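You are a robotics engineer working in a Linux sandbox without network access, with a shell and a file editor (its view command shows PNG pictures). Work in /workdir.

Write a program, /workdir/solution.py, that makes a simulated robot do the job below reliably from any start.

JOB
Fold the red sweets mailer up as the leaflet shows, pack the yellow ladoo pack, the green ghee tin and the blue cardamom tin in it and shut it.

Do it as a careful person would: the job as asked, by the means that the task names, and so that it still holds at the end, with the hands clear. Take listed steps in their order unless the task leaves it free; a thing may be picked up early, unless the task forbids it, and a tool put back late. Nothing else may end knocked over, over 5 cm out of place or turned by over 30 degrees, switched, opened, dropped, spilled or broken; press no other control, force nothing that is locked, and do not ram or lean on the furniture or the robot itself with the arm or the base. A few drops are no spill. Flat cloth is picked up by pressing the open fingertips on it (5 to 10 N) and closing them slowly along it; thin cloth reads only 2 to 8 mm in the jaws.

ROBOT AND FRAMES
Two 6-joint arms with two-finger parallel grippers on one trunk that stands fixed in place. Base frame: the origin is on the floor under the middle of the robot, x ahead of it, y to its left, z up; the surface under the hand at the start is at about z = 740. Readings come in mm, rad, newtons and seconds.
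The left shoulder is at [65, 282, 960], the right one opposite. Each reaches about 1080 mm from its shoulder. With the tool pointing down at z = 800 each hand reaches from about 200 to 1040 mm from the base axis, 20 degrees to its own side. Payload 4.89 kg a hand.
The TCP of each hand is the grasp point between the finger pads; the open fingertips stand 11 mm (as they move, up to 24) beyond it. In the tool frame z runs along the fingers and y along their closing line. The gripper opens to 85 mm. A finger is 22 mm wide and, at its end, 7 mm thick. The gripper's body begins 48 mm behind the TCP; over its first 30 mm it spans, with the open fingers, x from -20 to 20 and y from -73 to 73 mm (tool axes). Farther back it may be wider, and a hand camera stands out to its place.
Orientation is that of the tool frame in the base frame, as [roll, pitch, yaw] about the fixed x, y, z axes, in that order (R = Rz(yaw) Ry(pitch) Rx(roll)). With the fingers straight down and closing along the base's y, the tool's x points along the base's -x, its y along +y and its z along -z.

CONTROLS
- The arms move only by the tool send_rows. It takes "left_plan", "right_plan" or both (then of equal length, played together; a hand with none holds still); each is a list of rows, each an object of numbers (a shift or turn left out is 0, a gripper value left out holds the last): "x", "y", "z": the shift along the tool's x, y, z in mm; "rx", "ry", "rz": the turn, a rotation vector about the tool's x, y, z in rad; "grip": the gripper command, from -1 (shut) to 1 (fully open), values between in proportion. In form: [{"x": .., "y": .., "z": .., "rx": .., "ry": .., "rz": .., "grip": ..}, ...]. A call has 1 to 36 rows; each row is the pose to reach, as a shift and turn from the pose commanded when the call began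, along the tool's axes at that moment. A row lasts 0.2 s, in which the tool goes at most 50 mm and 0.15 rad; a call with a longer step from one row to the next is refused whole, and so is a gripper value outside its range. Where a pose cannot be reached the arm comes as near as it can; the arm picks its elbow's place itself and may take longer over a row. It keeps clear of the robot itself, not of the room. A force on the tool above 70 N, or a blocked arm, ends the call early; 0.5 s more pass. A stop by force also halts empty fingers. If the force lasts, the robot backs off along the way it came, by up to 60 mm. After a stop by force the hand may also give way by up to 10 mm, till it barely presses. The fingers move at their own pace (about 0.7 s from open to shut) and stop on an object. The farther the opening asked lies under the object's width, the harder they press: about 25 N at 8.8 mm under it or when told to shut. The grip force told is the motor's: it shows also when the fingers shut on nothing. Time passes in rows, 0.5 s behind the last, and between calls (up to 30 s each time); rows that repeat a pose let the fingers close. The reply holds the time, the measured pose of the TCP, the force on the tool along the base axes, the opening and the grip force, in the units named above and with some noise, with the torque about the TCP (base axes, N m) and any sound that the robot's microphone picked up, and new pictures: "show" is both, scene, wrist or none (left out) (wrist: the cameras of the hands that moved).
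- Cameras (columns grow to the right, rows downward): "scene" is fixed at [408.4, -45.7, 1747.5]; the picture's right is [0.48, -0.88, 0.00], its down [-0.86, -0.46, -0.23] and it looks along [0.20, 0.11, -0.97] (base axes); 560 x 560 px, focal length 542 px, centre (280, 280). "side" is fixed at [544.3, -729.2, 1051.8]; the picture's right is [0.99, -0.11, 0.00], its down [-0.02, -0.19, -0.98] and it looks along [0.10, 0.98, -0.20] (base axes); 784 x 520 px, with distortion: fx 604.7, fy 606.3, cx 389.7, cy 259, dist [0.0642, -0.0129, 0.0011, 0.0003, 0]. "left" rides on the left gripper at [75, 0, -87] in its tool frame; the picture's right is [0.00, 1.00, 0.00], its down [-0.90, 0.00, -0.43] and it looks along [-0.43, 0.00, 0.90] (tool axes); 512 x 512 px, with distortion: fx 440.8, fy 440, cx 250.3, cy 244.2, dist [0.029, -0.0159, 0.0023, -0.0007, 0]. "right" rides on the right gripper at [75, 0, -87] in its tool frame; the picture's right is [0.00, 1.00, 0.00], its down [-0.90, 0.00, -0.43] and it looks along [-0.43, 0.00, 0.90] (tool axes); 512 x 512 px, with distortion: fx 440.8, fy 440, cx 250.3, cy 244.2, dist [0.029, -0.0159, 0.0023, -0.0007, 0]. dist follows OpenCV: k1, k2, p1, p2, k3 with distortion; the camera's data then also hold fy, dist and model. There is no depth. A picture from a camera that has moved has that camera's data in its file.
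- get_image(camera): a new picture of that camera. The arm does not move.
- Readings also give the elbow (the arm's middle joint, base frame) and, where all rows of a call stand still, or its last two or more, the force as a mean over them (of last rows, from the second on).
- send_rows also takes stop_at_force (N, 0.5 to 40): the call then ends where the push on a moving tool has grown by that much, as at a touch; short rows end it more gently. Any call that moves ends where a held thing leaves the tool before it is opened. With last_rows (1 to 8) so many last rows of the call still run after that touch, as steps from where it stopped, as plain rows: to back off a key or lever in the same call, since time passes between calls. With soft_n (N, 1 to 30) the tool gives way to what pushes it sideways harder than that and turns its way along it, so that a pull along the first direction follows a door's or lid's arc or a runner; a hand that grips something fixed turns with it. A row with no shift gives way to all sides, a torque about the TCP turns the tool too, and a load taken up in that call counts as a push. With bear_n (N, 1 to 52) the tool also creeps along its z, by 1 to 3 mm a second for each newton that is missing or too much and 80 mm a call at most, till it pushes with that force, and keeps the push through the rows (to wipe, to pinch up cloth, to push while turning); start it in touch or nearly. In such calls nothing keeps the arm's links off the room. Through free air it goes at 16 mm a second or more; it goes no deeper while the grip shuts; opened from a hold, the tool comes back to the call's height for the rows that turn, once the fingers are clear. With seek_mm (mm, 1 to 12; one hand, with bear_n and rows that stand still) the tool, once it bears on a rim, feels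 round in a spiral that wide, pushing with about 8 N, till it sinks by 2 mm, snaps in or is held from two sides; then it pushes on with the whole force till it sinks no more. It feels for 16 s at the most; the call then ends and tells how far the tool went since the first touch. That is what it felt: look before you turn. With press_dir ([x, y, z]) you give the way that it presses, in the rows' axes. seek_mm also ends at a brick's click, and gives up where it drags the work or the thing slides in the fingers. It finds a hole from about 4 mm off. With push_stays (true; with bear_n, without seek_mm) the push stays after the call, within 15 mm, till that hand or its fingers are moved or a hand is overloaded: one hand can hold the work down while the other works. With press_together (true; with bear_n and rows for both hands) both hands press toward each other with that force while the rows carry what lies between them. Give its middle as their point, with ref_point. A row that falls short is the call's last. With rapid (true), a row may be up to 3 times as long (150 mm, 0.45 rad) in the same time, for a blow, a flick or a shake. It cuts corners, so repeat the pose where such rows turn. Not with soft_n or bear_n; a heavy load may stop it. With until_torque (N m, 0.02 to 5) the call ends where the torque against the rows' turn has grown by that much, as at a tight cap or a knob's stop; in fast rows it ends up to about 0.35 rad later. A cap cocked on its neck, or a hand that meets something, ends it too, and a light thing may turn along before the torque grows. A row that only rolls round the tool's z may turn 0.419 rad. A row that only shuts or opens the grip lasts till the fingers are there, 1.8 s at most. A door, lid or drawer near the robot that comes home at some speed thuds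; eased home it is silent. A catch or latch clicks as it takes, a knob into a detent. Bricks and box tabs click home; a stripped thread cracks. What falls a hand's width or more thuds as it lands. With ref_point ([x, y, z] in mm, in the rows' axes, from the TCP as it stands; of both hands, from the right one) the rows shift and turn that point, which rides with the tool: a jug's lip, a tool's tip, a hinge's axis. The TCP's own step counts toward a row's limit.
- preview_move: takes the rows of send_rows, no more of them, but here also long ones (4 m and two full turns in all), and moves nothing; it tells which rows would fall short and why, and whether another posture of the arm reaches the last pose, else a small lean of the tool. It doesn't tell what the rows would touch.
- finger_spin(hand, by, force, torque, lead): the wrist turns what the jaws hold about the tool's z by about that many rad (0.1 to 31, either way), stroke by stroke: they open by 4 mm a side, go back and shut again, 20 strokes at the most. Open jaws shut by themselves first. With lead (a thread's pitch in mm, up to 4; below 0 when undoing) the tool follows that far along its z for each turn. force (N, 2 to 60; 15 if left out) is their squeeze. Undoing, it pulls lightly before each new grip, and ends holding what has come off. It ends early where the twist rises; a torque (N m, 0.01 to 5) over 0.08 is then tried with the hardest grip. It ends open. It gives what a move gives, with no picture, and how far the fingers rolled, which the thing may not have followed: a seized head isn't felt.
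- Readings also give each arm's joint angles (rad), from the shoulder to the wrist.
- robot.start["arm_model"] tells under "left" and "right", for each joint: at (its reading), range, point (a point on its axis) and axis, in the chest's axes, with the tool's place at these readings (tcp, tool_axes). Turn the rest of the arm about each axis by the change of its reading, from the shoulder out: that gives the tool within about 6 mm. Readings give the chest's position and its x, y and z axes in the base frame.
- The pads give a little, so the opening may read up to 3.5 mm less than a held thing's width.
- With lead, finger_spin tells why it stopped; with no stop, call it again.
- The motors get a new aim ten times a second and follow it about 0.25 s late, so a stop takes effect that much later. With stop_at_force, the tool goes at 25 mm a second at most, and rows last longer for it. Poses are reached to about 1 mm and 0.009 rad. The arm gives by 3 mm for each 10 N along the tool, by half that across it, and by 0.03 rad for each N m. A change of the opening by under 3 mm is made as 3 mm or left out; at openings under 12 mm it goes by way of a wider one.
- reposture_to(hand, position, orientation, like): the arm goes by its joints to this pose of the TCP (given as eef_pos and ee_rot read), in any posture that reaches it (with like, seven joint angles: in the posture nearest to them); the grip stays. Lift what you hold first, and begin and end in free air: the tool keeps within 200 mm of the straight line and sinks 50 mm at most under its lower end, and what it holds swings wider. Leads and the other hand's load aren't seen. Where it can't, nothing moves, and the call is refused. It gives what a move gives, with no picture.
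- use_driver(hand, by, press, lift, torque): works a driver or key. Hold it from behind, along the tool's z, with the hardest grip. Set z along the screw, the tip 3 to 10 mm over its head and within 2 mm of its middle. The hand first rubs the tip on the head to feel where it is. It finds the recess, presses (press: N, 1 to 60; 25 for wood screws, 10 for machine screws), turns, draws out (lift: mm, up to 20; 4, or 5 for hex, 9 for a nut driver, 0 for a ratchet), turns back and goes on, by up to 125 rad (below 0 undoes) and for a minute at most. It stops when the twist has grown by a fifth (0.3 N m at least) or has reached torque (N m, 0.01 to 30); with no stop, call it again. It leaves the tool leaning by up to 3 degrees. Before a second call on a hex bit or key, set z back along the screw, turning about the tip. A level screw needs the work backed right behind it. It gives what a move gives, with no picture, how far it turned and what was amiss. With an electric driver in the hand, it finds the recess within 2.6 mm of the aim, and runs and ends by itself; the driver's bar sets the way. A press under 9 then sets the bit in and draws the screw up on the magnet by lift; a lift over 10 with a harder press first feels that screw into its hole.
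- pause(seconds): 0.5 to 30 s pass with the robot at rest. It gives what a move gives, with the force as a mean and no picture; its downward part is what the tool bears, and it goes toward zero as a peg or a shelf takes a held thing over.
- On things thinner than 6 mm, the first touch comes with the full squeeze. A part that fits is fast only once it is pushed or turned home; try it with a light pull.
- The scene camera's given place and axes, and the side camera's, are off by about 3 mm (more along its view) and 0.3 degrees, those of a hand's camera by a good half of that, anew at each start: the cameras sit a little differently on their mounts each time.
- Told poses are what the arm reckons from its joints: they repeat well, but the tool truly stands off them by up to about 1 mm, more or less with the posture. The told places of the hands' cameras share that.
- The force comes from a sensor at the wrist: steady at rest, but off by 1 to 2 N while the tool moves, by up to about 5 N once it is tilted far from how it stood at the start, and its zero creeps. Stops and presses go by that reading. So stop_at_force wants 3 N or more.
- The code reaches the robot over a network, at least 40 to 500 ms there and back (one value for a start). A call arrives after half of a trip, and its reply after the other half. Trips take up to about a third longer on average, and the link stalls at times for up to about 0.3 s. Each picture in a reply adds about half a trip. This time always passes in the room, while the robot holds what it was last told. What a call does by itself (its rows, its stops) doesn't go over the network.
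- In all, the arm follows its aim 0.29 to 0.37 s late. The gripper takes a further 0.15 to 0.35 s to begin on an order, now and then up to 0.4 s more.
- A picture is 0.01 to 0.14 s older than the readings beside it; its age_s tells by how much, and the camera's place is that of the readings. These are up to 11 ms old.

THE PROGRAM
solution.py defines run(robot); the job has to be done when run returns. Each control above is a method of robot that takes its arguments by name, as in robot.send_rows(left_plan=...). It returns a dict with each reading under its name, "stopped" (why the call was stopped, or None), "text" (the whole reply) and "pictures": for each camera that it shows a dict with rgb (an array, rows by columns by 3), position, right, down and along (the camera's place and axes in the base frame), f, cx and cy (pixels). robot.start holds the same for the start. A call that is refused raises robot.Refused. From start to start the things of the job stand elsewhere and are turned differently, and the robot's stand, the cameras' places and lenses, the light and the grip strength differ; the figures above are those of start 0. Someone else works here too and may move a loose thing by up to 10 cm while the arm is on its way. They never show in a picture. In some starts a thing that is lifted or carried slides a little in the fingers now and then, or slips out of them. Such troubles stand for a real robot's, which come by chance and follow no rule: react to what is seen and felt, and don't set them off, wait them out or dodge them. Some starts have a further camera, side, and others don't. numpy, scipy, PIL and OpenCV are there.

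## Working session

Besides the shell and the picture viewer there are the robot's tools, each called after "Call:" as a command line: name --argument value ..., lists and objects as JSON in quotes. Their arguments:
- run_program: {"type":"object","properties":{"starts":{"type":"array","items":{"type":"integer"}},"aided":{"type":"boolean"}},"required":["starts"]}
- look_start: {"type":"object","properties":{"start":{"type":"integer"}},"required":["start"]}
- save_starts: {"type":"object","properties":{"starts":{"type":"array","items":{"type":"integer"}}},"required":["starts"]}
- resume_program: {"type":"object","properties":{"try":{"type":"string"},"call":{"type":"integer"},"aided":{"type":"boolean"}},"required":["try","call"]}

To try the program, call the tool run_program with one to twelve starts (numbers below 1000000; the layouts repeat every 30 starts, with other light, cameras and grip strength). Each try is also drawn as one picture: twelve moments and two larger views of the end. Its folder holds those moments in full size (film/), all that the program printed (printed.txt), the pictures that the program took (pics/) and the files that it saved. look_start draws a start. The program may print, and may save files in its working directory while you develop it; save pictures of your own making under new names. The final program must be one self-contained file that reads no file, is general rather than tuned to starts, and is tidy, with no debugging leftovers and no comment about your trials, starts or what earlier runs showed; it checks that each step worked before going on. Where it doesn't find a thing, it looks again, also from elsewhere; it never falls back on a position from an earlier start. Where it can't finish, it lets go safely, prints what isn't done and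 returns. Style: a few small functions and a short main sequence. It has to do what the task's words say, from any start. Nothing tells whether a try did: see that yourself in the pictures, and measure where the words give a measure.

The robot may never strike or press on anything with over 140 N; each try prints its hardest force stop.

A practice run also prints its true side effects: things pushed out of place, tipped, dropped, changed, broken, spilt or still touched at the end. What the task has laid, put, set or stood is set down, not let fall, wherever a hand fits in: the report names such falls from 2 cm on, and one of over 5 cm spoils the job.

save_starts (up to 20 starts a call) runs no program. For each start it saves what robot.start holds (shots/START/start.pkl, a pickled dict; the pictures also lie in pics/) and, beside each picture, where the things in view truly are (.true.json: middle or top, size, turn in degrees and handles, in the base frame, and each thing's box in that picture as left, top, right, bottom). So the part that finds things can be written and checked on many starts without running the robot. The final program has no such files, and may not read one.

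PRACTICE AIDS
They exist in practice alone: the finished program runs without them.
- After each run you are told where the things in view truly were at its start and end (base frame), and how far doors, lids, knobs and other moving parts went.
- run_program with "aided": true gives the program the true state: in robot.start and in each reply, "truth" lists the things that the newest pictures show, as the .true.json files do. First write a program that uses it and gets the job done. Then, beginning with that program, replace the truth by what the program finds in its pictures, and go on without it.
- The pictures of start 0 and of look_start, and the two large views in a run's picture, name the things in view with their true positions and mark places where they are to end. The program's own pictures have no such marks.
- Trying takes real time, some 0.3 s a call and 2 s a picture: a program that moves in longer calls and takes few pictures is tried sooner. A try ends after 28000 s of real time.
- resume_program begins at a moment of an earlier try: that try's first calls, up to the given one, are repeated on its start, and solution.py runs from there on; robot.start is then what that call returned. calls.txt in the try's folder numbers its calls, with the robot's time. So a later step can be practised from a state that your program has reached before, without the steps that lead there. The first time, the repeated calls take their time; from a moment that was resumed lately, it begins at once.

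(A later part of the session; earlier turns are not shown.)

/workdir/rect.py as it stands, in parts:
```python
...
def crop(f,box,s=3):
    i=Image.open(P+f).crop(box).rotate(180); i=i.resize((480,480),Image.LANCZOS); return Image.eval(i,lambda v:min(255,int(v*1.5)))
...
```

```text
truly, at the start (base frame, mm): red sweets mailer middle [521.0, 274.0, 753.0], turned -112.0 degrees; yellow ladoo pack middle [494.0, -62.0, 770.0], turned 170.0 degrees; red sweets mailer inside top [525.0, 272.0, 755.0], turned -112.0 degrees; green ghee tin middle [684.0, -180.0, 770.0], turned -72.0 degrees; blue cardamom tin middle [439.0, -196.0, 767.0], turned -163.0 degrees; red sweets mailer back wall middle [605.0, 240.0, 753.0], turned to -0.0 degrees (shut 90.0, open 0.0); red sweets mailer left back ear middle [647.0, 349.0, 753.0], turned to 0.0 degrees (shut 90.0, open 0.0); red sweets mailer lid middle [688.0, 208.0, 753.0], turned to 0.0 degrees (shut 90.0, open 0.0); red sweets mailer left outer wall middle [567.0, 390.0, 753.0], turned to 0.0 degrees (shut 90.0, open 0.0); red sweets mailer right back ear middle [561.0, 133.0, 753.0], turned to 0.0 degrees (shut 90.0, open 0.0); red sweets mailer right lid wing middle [649.0, 109.0, 753.0], turned to 0.0 degrees (shut 90.0, open 0.0); red sweets mailer left lid wing middle [727.0, 305.0, 753.0], turned to 0.0 degrees (shut 90.0, open 0.0); pale packing board middle [583.0, 132.0, 746.0], turned -92.0 degrees; red sweets mailer front wall middle [437.0, 307.0, 753.0], turned to 0.0 degrees (shut 90.0, open 0.0); red sweets mailer right outer wall middle [475.0, 158.0, 753.0], turned to 0.0 degrees (shut 90.0, open 0.0); red sweets mailer left wall top middle [580.0, 422.0, 753.0], turned to -0.0 degrees (shut 90.0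, open 0.0)
truly, at the end (base frame, mm): red sweets mailer middle [603.0, 143.0, 753.0], turned -89.0 degrees; yellow ladoo pack middle [604.0, 141.0, 773.0], turned -179.0 degrees; red sweets mailer inside top [607.0, 143.0, 755.0], turned -89.0 degrees; green ghee tin middle [594.0, 192.0, 773.0], turned -73.0 degrees; blue cardamom tin middle [594.0, 92.0, 770.0], turned -162.0 degrees; red sweets mailer right wall top middle [604.0, 53.0, 817.0], turned to 89.7 degrees (shut 90.0, open 0.0); red sweets mailer left wall top middle [602.0, 233.0, 816.0], turned to 91.5 degrees (shut 90.0, open 0.0); red sweets mailer right outer wall middle [604.0, 49.0, 785.0], turned to 89.6 degrees (shut 90.0, open 0.0); red sweets mailer right lid wing middle [604.0, 60.0, 791.0], turned to 89.0 degrees (shut 90.0, open 0.0); red sweets mailer right inner wall middle [604.0, 56.0, 786.0], turned to 89.6 degrees (shut 90.0, open 0.0); red sweets mailer right front ear middle [571.0, 52.0, 784.0], turned to 89.5 degrees (shut 90.0, open 0.0); red sweets mailer left outer wall middle [602.0, 236.0, 785.0], turned to 89.6 degrees (shut 90.0, open 0.0); red sweets mailer right back ear middle [636.0, 53.0, 783.0], turned to 89.5 degrees (shut 90.0, open 0.0); red sweets mailer left lid wing middle [602.0, 225.0, 791.0], turned to 89.0 degrees (shut 90.0, open 0.0); red sweets mailer left inner wall middle [602.0, 229.0, 785.0], turned to 87.8 degrees (shut 90.0, open 0.0); red sweets mailer left front ear middle [568.0, 232.0, 784.0], turned to 89.5 degrees (shut 90.0, open 0.0)
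truly, parts that move: red sweets mailer back wall turns from 90 (shut) to 0 (open) degrees: -0 at the start, -0 to 91.2 on the way, 91.1 at the end; red sweets mailer left back ear turns from 90 (shut) to 0 (open) degrees: 0 at the start, 0 to 170.5 on the way, 89.5 at the end; red sweets mailer lid turns from 90 (shut) to 0 (open) degrees: 0 at the start, -41.7 to 91.2 on the way, 91.2 at the end; red sweets mailer left outer wall turns from 90 (shut) to 0 (open) degrees: 0 at the start, 0 to 90.4 on the way, 89.6 at the end; red sweets mailer right back ear turns from 90 (shut) to 0 (open) degrees: 0 at the start, 0 to 171.2 on the way, 89.5 at the end; red sweets mailer right lid wing turns from 90 (shut) to 0 (open) degrees: 0 at the start, 0 to 96.5 on the way, 89 at the end; red sweets mailer left lid wing turns from 90 (shut) to 0 (open) degrees: 0 at the start, -0.3 to 96.2 on the way, 89 at the end; red sweets mailer front wall turns from 90 (shut) to 0 (open) degrees: 0 at the start, 0 to 138.2 on the way, 89.2 at the end

start 259: the program ran to its end; ended at 751 s after 373 calls; force stops 0; side effects: none; picture: runs/087_start259/film.png
truly, at the start (base frame, mm): red sweets mailer middle [510.0, 146.0, 753.0], turned -90.0 degrees; yellow ladoo pack middle [628.0, -160.0, 770.0], turned -167.0 degrees; red sweets mailer inside top [514.0, 146.0, 755.0], turned -90.0 degrees; green ghee tin middle [697.0, -54.0, 770.0], turned 33.0 degrees; blue cardamom tin middle [515.0, -114.0, 767.0], turned -28.0 degrees; red sweets mailer left lid wing middle [691.0, 251.0, 753.0], turned to 0.0 degrees (shut 90.0, open 0.0); red sweets mailer left back ear middle [600.0, 262.0, 753.0], turned to 0.0 degrees (shut 90.0, open 0.0); red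 sweets mailer left inner wall middle [511.0, 340.0, 753.0], turned to -0.0 degrees (shut 90.0, open 0.0); red sweets mailer left wall top middle [511.0, 306.0, 753.0], turned to -0.0 degrees (shut 90.0, open 0.0); red sweets mailer left outer wall middle [511.0, 271.0, 753.0], turned to 0.0 degrees (shut 90.0, open 0.0); red sweets mailer right inner wall middle [510.0, -48.0, 753.0], turned to -0.0 degrees (shut 90.0, open 0.0); red sweets mailer lid middle [690.0, 145.0, 753.0], turned to 0.0 degrees (shut 90.0, open 0.0); red sweets mailer back wall middle [601.0, 146.0, 753.0], turned to -0.0 degrees (shut 90.0, open 0.0); red sweets mailer right wall top middle [510.0, -14.0, 753.0], turned to -0.0 degrees (shut 90.0, open 0.0); red sweets mailer tuck flap middle [775.0, 145.0, 753.0], turned to 0.0 degrees (shut 90.0, open 0.0); red sweets mailer right back ear middle [599.0, 29.0, 753.0], turned to 0.0 degrees (shut 90.0, open 0.0)
truly, at the end (base frame, mm): red sweets mailer middle [600.0, 144.0, 753.0], turned -89.0 degrees; yellow ladoo pack middle [601.0, 142.0, 773.0], turned -180.0 degrees; red sweets mailer inside top [604.0, 144.0, 755.0], turned -89.0 degrees; green ghee tin middle [591.0, 194.0, 773.0], turned 32.0 degrees; blue cardamom tin middle [594.0, 92.0, 770.0], turned -27.0 degrees; red sweets mailer right wall top middle [602.0, 54.0, 816.0], turned to 92.5 degrees (shut 90.0, open 0.0); red sweets mailer left wall top middle [598.0, 234.0, 816.0], turned to 91.3 degrees (shut 90.0, open 0.0); red sweets mailer right outer wall middle [602.0, 51.0, 785.0], turned to 89.6 degrees (shut 90.0, open 0.0); red sweets mailer right lid wing middle [602.0, 62.0, 791.0], turned to 89.0 degrees (shut 90.0, open 0.0); red sweets mailer left outer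 wall middle [598.0, 238.0, 785.0], turned to 89.6 degrees (shut 90.0, open 0.0); red sweets mailer right front ear middle [569.0, 53.0, 784.0], turned to 89.5 degrees (shut 90.0, open 0.0); red sweets mailer right inner wall middle [602.0, 58.0, 785.0], turned to 86.9 degrees (shut 90.0, open 0.0); red sweets mailer right back ear middle [634.0, 55.0, 783.0], turned to 89.5 degrees (shut 90.0, open 0.0); red sweets mailer left lid wing middle [599.0, 226.0, 791.0], turned to 89.0 degrees (shut 90.0, open 0.0); red sweets mailer left inner wall middle [598.0, 230.0, 785.0], turned to 88.1 degrees (shut 90.0, open 0.0); red sweets mailer left front ear middle [565.0, 234.0, 784.0], turned to 89.5 degrees (shut 90.0, open 0.0)
truly, parts that move: red sweets mailer left lid wing turns from 90 (shut) to 0 (open) degrees: 0 at the start, -0.3 to 96.9 on the way, 89 at the end; red sweets mailer left back ear turns from 90 (shut) to 0 (open) degrees: 0 at the start, 0 to 170.1 on the way, 89.5 at the end; red sweets mailer left inner wall turns from 90 (shut) to 0 (open) degrees: -0 at the start, -0 to 125.2 on the way, 88.1 at the end; red sweets mailer left wall top turns from 90 (shut) to 0 (open) degrees: -0 at the start, -0 to 93.9 on the way, 91.3 at the end; red sweets mailer left outer wall turns from 90 (shut) to 0 (open) degrees: 0 at the start, 0 to 90.5 on the way, 89.6 at the end; red sweets mailer right inner wall turns from 90 (shut) to 0 (open) degrees: -0 at the start, -0 to 110 on the way, 86.9 at the end; red sweets mailer lid turns from 90 (shut) to 0 (open) degrees: 0 at the start, -44.8 to 91.2 on the way, 91.2 at the end; red sweets mailer back wall turns from 90 (shut) to 0 (open) degrees: -0 at the start, -0 to 91.2 on the way, 91.1 at the end

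start 261: the program ran to its end; ended at 931 s after 396 calls; force stops 0; side effects: none; picture: runs/087_start261/film.png
truly, at the start (base frame, mm): red sweets mailer middle [660.0, 258.0, 753.0], turned -35.0 degrees; yellow ladoo pack middle [737.0, -28.0, 770.0], turned 30.0 degrees; red sweets mailer inside top [662.0, 261.0, 755.0], turned -35.0 degrees; green ghee tin middle [544.0, -75.0, 770.0], turned 16.0 degrees; blue cardamom tin middle [590.0, 17.0, 767.0], turned -123.0 degrees; red sweets mailer left outer wall middle [558.0, 330.0, 753.0], turned to 0.0 degrees (shut 90.0, open 0.0); red sweets mailer left wall top middle [529.0, 351.0, 753.0], turned to -0.0 degrees (shut 90.0, open 0.0); red sweets mailer left inner wall middle [501.0, 371.0, 753.0], turned to -0.0 degrees (shut 90.0, open 0.0); red sweets mailer left back ear middle [617.0, 398.0, 753.0], turned to 0.0 degrees (shut 90.0, open 0.0); red sweets mailer left front ear middle [513.0, 253.0, 753.0], turned to -0.0 degrees (shut 90.0, open 0.0); red sweets mailer back wall middle [712.0, 332.0, 753.0], turned to -0.0 degrees (shut 90.0, open 0.0); red sweets mailer left lid wing middle [678.0, 466.0, 753.0], turned to 0.0 degrees (shut 90.0, open 0.0); red sweets mailer front wall middle [607.0, 184.0, 753.0], turned to 0.0 degrees (shut 90.0, open 0.0); red sweets mailer lid middle [764.0, 404.0, 753.0], turned to 0.0 degrees (shut 90.0, open 0.0); pale packing board middle [674.0, 128.0, 746.0], turned -90.0 degrees; red sweets mailer right back ear middle [806.0, 263.0, 753.0], turned to 0.0 degrees (shut 90.0, open 0.0)
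truly, at the end (base frame, mm): red sweets mailer middle [594.0, 144.0, 753.0], turned -90.0 degrees; yellow ladoo pack middle [597.0, 140.0, 773.0], turned 0.0 degrees; red sweets mailer inside top [598.0, 144.0, 755.0], turned -90.0 degrees; green ghee tin middle [590.0, 192.0, 773.0], turned 15.0 degrees; blue cardamom tin middle [593.0, 91.0, 770.0], turned -122.0 degrees; red sweets mailer right wall top middle [594.0, 54.0, 816.0], turned to 92.4 degrees (shut 90.0, open 0.0); red sweets mailer left wall top middle [593.0, 234.0, 816.0], turned to 91.3 degrees (shut 90.0, open 0.0); red sweets mailer right outer wall middle [594.0, 50.0, 785.0], turned to 89.6 degrees (shut 90.0, open 0.0); red sweets mailer left outer wall middle [593.0, 238.0, 785.0], turned to 89.6 degrees (shut 90.0, open 0.0); red sweets mailer right lid wing middle [595.0, 62.0, 791.0], turned to 89.0 degrees (shut 90.0, open 0.0); red sweets mailer right inner wall middle [594.0, 58.0, 785.0], turned to 87.0 degrees (shut 90.0, open 0.0); red sweets mailer right front ear middle [561.0, 54.0, 784.0], turned to 89.5 degrees (shut 90.0, open 0.0); red sweets mailer left lid wing middle [594.0, 226.0, 791.0], turned to 89.0 degrees (shut 90.0, open 0.0); red sweets mailer right back ear middle [626.0, 54.0, 783.0], turned to 89.5 degrees (shut 90.0, open 0.0); red sweets mailer left inner wall middle [593.0, 230.0, 785.0], turned to 88.0 degrees (shut 90.0, open 0.0); red sweets mailer left front ear middle [560.0, 234.0, 784.0], turned to 89.5 degrees (shut 90.0, open 0.0)
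truly, parts that move: red sweets mailer left outer wall turns from 90 (shut) to 0 (open) degrees: 0 at the start, 0 to 90.4 on the way, 89.6 at the end; red sweets mailer left wall top turns from 90 (shut) to 0 (open) degrees: -0 at the start, -0 to 93.5 on the way, 91.3 at the end; red sweets mailer left inner wall turns from 90 (shut) to 0 (open) degrees: -0 at the start, -0 to 113.3 on the way, 88 at the end; red sweets mailer left back ear turns from 90 (shut) to 0 (open) degrees: 0 at the start, 0 to 172 on the way, 89.5 at the end; red sweets mailer left front ear turns from 90 (shut) to 0 (open) degrees: -0 at the start, -6 to 172 on the way, 89.5 at the end; red sweets mailer back wall turns from 90 (shut) to 0 (open) degrees: -0 at the start, -0 to 92.3 on the way, 91.1 at the end; red sweets mailer left lid wing turns from 90 (shut) to 0 (open) degrees: 0 at the start, -1.1 to 95.9 on the way, 89 at the end; red sweets mailer front wall turns from 90 (shut) to 0 (open) degrees: 0 at the start, -0.1 to 137.9 on the way, 89.3 at the end

start 264: the program ran to its end; ended at 694 s after 350 calls; force stops 0; side effects: none; picture: runs/087_start264/film.png
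truly, at the start (base frame, mm): red sweets mailer middle [503.0, 211.0, 753.0], turned -89.0 degrees; yellow ladoo pack middle [667.0, -141.0, 770.0], turned -66.0 degrees; red sweets mailer inside top [507.0, 211.0, 755.0], turned -89.0 degrees; green ghee tin middle [466.0, -192.0, 770.0], turned 84.0 degrees; blue cardamom tin middle [479.0, -88.0, 767.0], turned 63.0 degrees; red sweets mailer right inner wall middle [508.0, 17.0, 753.0], turned to -0.0 degrees (shut 90.0, open 0.0); red sweets mailer right wall top middle [507.0, 51.0, 753.0], turned to -0.0 degrees (shut 90.0, open 0.0); red sweets mailer left back ear middle [590.0, 329.0, 753.0], turned to 0.0 degrees (shut 90.0, open 0.0); red sweets mailer left lid wing middle [681.0, 321.0, 753.0], turned to 0.0 degrees (shut 90.0, open 0.0); red sweets mailer back wall middle [594.0, 213.0, 753.0], turned to -0.0 degrees (shut 90.0, open 0.0); red sweets mailer right outer wall middle [506.0, 86.0, 753.0], turned to 0.0 degrees (shut 90.0, open 0.0); red sweets mailer left outer wall middle [500.0, 336.0, 753.0], turned to 0.0 degrees (shut 90.0, open 0.0); red sweets mailer lid middle [683.0, 215.0, 753.0], turned to 0.0 degrees (shut 90.0, open 0.0); red sweets mailer left wall top middle [500.0, 371.0, 753.0], turned to -0.0 degrees (shut 90.0, open 0.0); red sweets mailer right back ear middle [595.0, 97.0, 753.0], turned to 0.0 degrees (shut 90.0, open 0.0); red sweets mailer left inner wall middle [499.0, 405.0, 753.0], turned to -0.0 degrees (shut 90.0, open 0.0)
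truly, at the end (base frame, mm): red sweets mailer middle [604.0, 143.0, 753.0], turned -89.0 degrees; yellow ladoo pack middle [610.0, 142.0, 773.0], turned 0.0 degrees; red sweets mailer inside top [608.0, 143.0, 755.0], turned -89.0 degrees; green ghee tin middle [597.0, 193.0, 773.0], turned 84.0 degrees; blue cardamom tin middle [598.0, 92.0, 770.0], turned 65.0 degrees; red sweets mailer right wall top middle [605.0, 53.0, 816.0], turned to 92.6 degrees (shut 90.0, open 0.0); red sweets mailer left wall top middle [603.0, 233.0, 817.0], turned to 87.0 degrees (shut 90.0, open 0.0); red sweets mailer right outer wall middle [605.0, 50.0, 785.0], turned to 89.6 degrees (shut 90.0, open 0.0); red sweets mailer left outer wall middle [603.0, 237.0, 785.0], turned to 89.6 degrees (shut 90.0, open 0.0); red sweets mailer right lid wing middle [606.0, 61.0, 791.0], turned to 89.0 degrees (shut 90.0, open 0.0); red sweets mailer right inner wall middle [605.0, 57.0, 785.0], turned to 86.7 degrees (shut 90.0, open 0.0); red sweets mailer right front ear middle [572.0, 53.0, 784.0], turned to 89.5 degrees (shut 90.0, open 0.0); red sweets mailer right back ear middle [637.0, 54.0, 783.0], turned to 89.5 degrees (shut 90.0, open 0.0); red sweets mailer left lid wing middle [604.0, 226.0, 791.0], turned to 89.0 degrees (shut 90.0, open 0.0); red sweets mailer left inner wall middle [603.0, 230.0, 786.0], turned to 92.3 degrees (shut 90.0, open 0.0); red sweets mailer left front ear middle [570.0, 233.0, 784.0], turned to 89.5 degrees (shut 90.0, open 0.0)
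truly, parts that move: red sweets mailer right inner wall turns from 90 (shut) to 0 (open) degrees: -0 at the start, -0 to 110.6 on the way, 86.7 at the end; red sweets mailer right wall top turns from 90 (shut) to 0 (open) degrees: -0 at the start, -0 to 98.6 on the way, 92.6 at the end; red sweets mailer left back ear turns from 90 (shut) to 0 (open) degrees: 0 at the start, 0 to 170.3 on the way, 89.5 at the end; red sweets mailer left lid wing turns from 90 (shut) to 0 (open) degrees: 0 at the start, -0.4 to 96.5 on the way, 89 at the end; red sweets mailer back wall turns from 90 (shut) to 0 (open) degrees: -0 at the start, -0 to 92 on the way, 91.1 at the end; red sweets mailer right outer wall turns from 90 (shut) to 0 (open) degrees: 0 at the start, 0 to 90.5 on the way, 89.6 at the end; red sweets mailer left outer wall turns from 90 (shut) to 0 (open) degrees: 0 at the start, 0 to 90.5 on the way, 89.6 at the end; red sweets mailer lid turns from 90 (shut) to 0 (open) degrees: 0 at the start, -48 to 91.2 on the way, 91.2 at the end

start 267: the program ran to its end; ended at 926 s after 391 calls; force stops 0; side effects: none; picture: runs/087_start267/film.png
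truly, at the start (base frame, mm): red sweets mailer middle [557.0, 218.0, 753.0], turned -90.0 degrees; yellow ladoo pack middle [545.0, -213.0, 766.0], turned 162.0 degrees; red sweets mailer inside top [561.0, 218.0, 755.0], turned -90.0 degrees; green ghee tin middle [660.0, -1.0, 770.0], turned -69.0 degrees; blue cardamom tin middle [741.0, 8.0, 767.0], turned 139.0 degrees; red sweets mailer left back ear middle [646.0, 334.0, 753.0], turned to 0.0 degrees (shut 90.0, open 0.0); red sweets mailer left outer wall middle [557.0, 343.0, 753.0], turned to 0.0 degrees (shut 90.0, open 0.0); red sweets mailer left lid wing middle [737.0, 322.0, 753.0], turned to 0.0 degrees (shut 90.0, open 0.0); red sweets mailer left wall top middle [557.0, 378.0, 753.0], turned to -0.0 degrees (shut 90.0, open 0.0); red sweets mailer back wall middle [648.0, 217.0, 753.0], turned to -0.0 degrees (shut 90.0, open 0.0); red sweets mailer left inner wall middle [558.0, 412.0, 753.0], turned to -0.0 degrees (shut 90.0, open 0.0); red sweets mailer lid middle [736.0, 217.0, 753.0], turned to 0.0 degrees (shut 90.0, open 0.0); red sweets mailer left front ear middle [468.0, 334.0, 753.0], turned to -0.0 degrees (shut 90.0, open 0.0); pale packing board middle [640.0, 142.0, 746.0], turned -90.0 degrees; red sweets mailer tuck flap middle [822.0, 217.0, 753.0], turned to 0.0 degrees (shut 90.0, open 0.0); red sweets mailer front wall middle [467.0, 218.0, 753.0], turned to 0.0 degrees (shut 90.0, open 0.0)
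truly, at the end (base frame, mm): red sweets mailer middle [600.0, 145.0, 753.0], turned -90.0 degrees; yellow ladoo pack middle [602.0, 143.0, 773.0], turned 179.0 degrees; red sweets mailer inside top [604.0, 145.0, 755.0], turned -90.0 degrees; green ghee tin middle [593.0, 193.0, 773.0], turned -70.0 degrees; blue cardamom tin middle [593.0, 91.0, 770.0], turned 135.0 degrees; red sweets mailer right wall top middle [601.0, 54.0, 816.0], turned to 92.7 degrees (shut 90.0, open 0.0); red sweets mailer left wall top middle [600.0, 235.0, 817.0], turned to 89.7 degrees (shut 90.0, open 0.0); red sweets mailer right outer wall middle [601.0, 51.0, 785.0], turned to 89.6 degrees (shut 90.0, open 0.0); red sweets mailer right lid wing middle [601.0, 62.0, 791.0], turned to 89.0 degrees (shut 90.0, open 0.0); red sweets mailer left outer wall middle [600.0, 238.0, 785.0], turned to 89.6 degrees (shut 90.0, open 0.0); red sweets mailer right inner wall middle [601.0, 58.0, 785.0], turned to 86.7 degrees (shut 90.0, open 0.0); red sweets mailer right front ear middle [567.0, 54.0, 784.0], turned to 89.5 degrees (shut 90.0, open 0.0); red sweets mailer right back ear middle [633.0, 54.0, 783.0], turned to 89.5 degrees (shut 90.0, open 0.0); red sweets mailer left lid wing middle [601.0, 227.0, 791.0], turned to 89.0 degrees (shut 90.0, open 0.0); red sweets mailer left inner wall middle [600.0, 231.0, 786.0], turned to 89.7 degrees (shut 90.0, open 0.0); red sweets mailer left front ear middle [567.0, 235.0, 784.0], turned to 89.5 degrees (shut 90.0, open 0.0)
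truly, parts that move: red sweets mailer left back ear turns from 90 (shut) to 0 (open) degrees: 0 at the start, 0 to 169.2 on the way, 89.5 at the end; red sweets mailer left outer wall turns from 90 (shut) to 0 (open) degrees: 0 at the start, 0 to 90.4 on the way, 89.6 at the end; red sweets mailer left lid wing turns from 90 (shut) to 0 (open) degrees: 0 at the start, -0.7 to 96.1 on the way, 89 at the end; red sweets mailer left wall top turns from 90 (shut) to 0 (open) degrees: -0 at the start, -0 to 92.1 on the way, 89.7 at the end; red sweets mailer back wall turns from 90 (shut) to 0 (open) degrees: -0 at the start, -0 to 91.2 on the way, 91.2 at the end; red sweets mailer left inner wall turns from 90 (shut) to 0 (open) degrees: -0 at the start, -0 to 118.7 on the way, 89.7 at the end; red sweets mailer lid turns from 90 (shut) to 0 (open) degrees: 0 at the start, -47.2 to 91.2 on the way, 91.1 at the end; red sweets mailer left front ear turns from 90 (shut) to 0 (open) degrees: -0 at the start, -4.8 to 172 on the way, 89.5 at the end
```

```bash
cd /workdir && cat runs/087_start*/printed.txt | wc -c && python3 - <<'E'
import glob
from PIL import Image, ImageDraw
ds=sorted(glob.glob('runs/087_start*'))
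W=Image.new('RGB',(5*400,2*400))
for k,d in enumerate(ds):
    i=Image.open(sorted(glob.glob(d+'/film/*.png'))[-1]).convert('RGB').crop((120,0,520,400))
    ImageDraw.Draw(i).text((4,4),d.split('/')[1],fill=(0,255,255))
    W.paste(i,((k%5)*400,(k//5)*400))
W.save('v/end087.png')
E
cmp solution.py runs/087_start267/solution.py && echo same; grep -n -i -E "open\(|pickle|truth|json|imwrite|\.save|print\(|trial|debug|start [0-9]" solution.py
```

```text
0
same
1075:            print(f"The {HAND[side]} hand is not clear: {why}.")
1090:        print(f"The mailer is not packed and shut: {why}.")
```

View /workdir/v/end087.png

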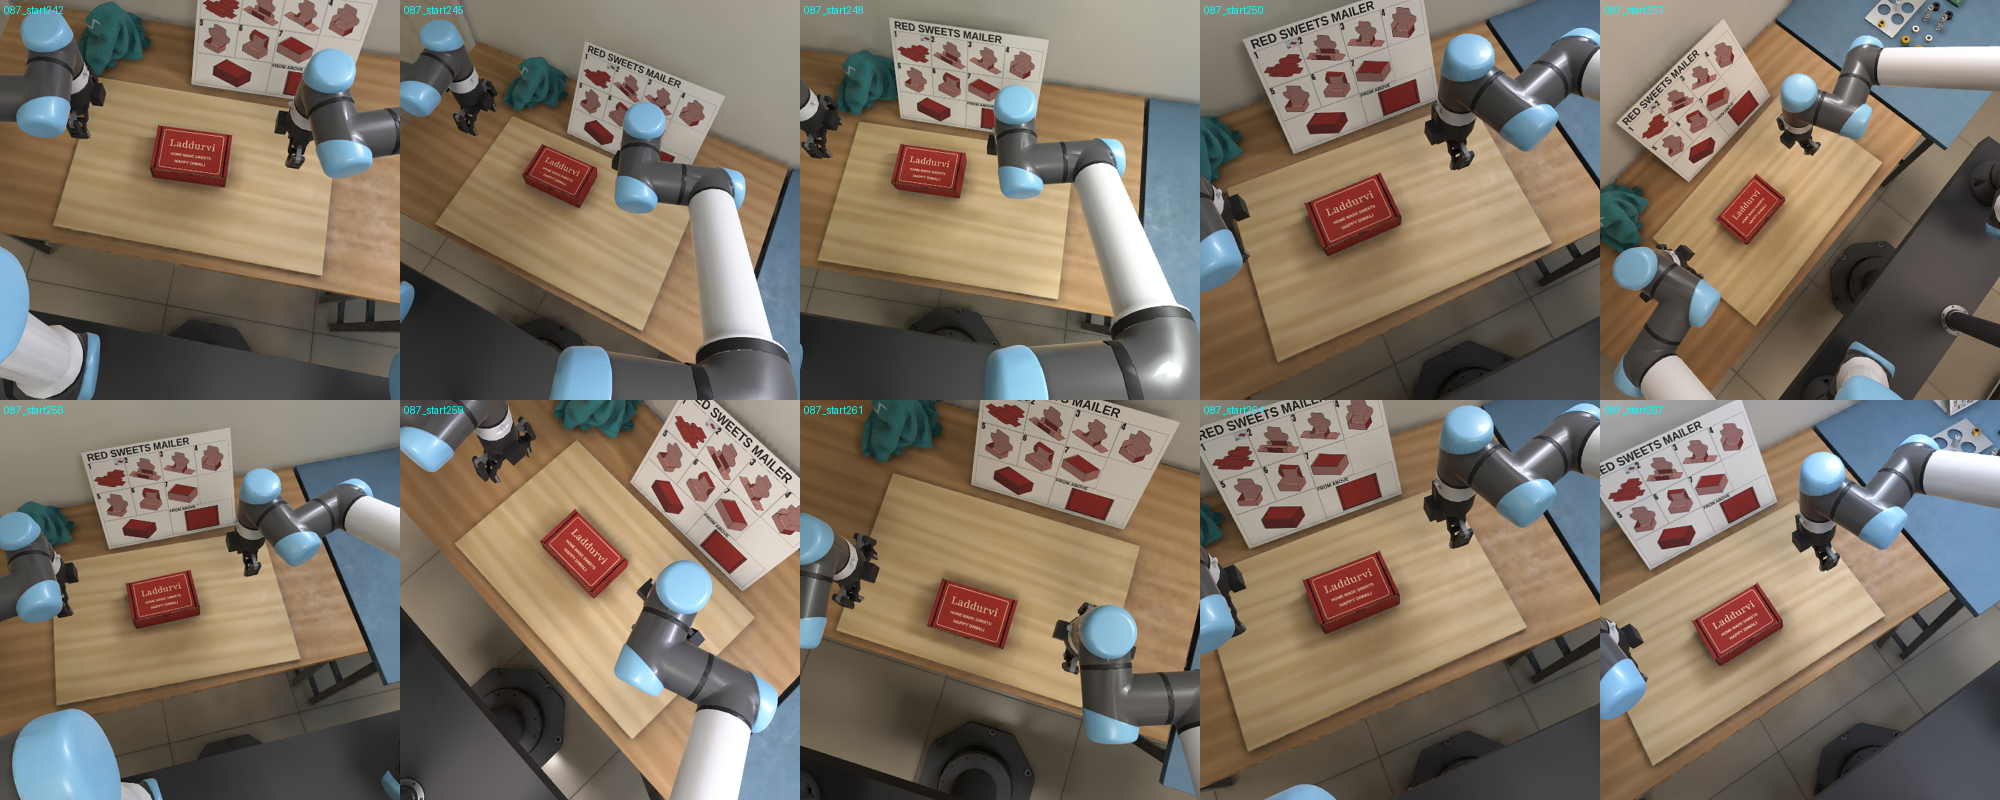

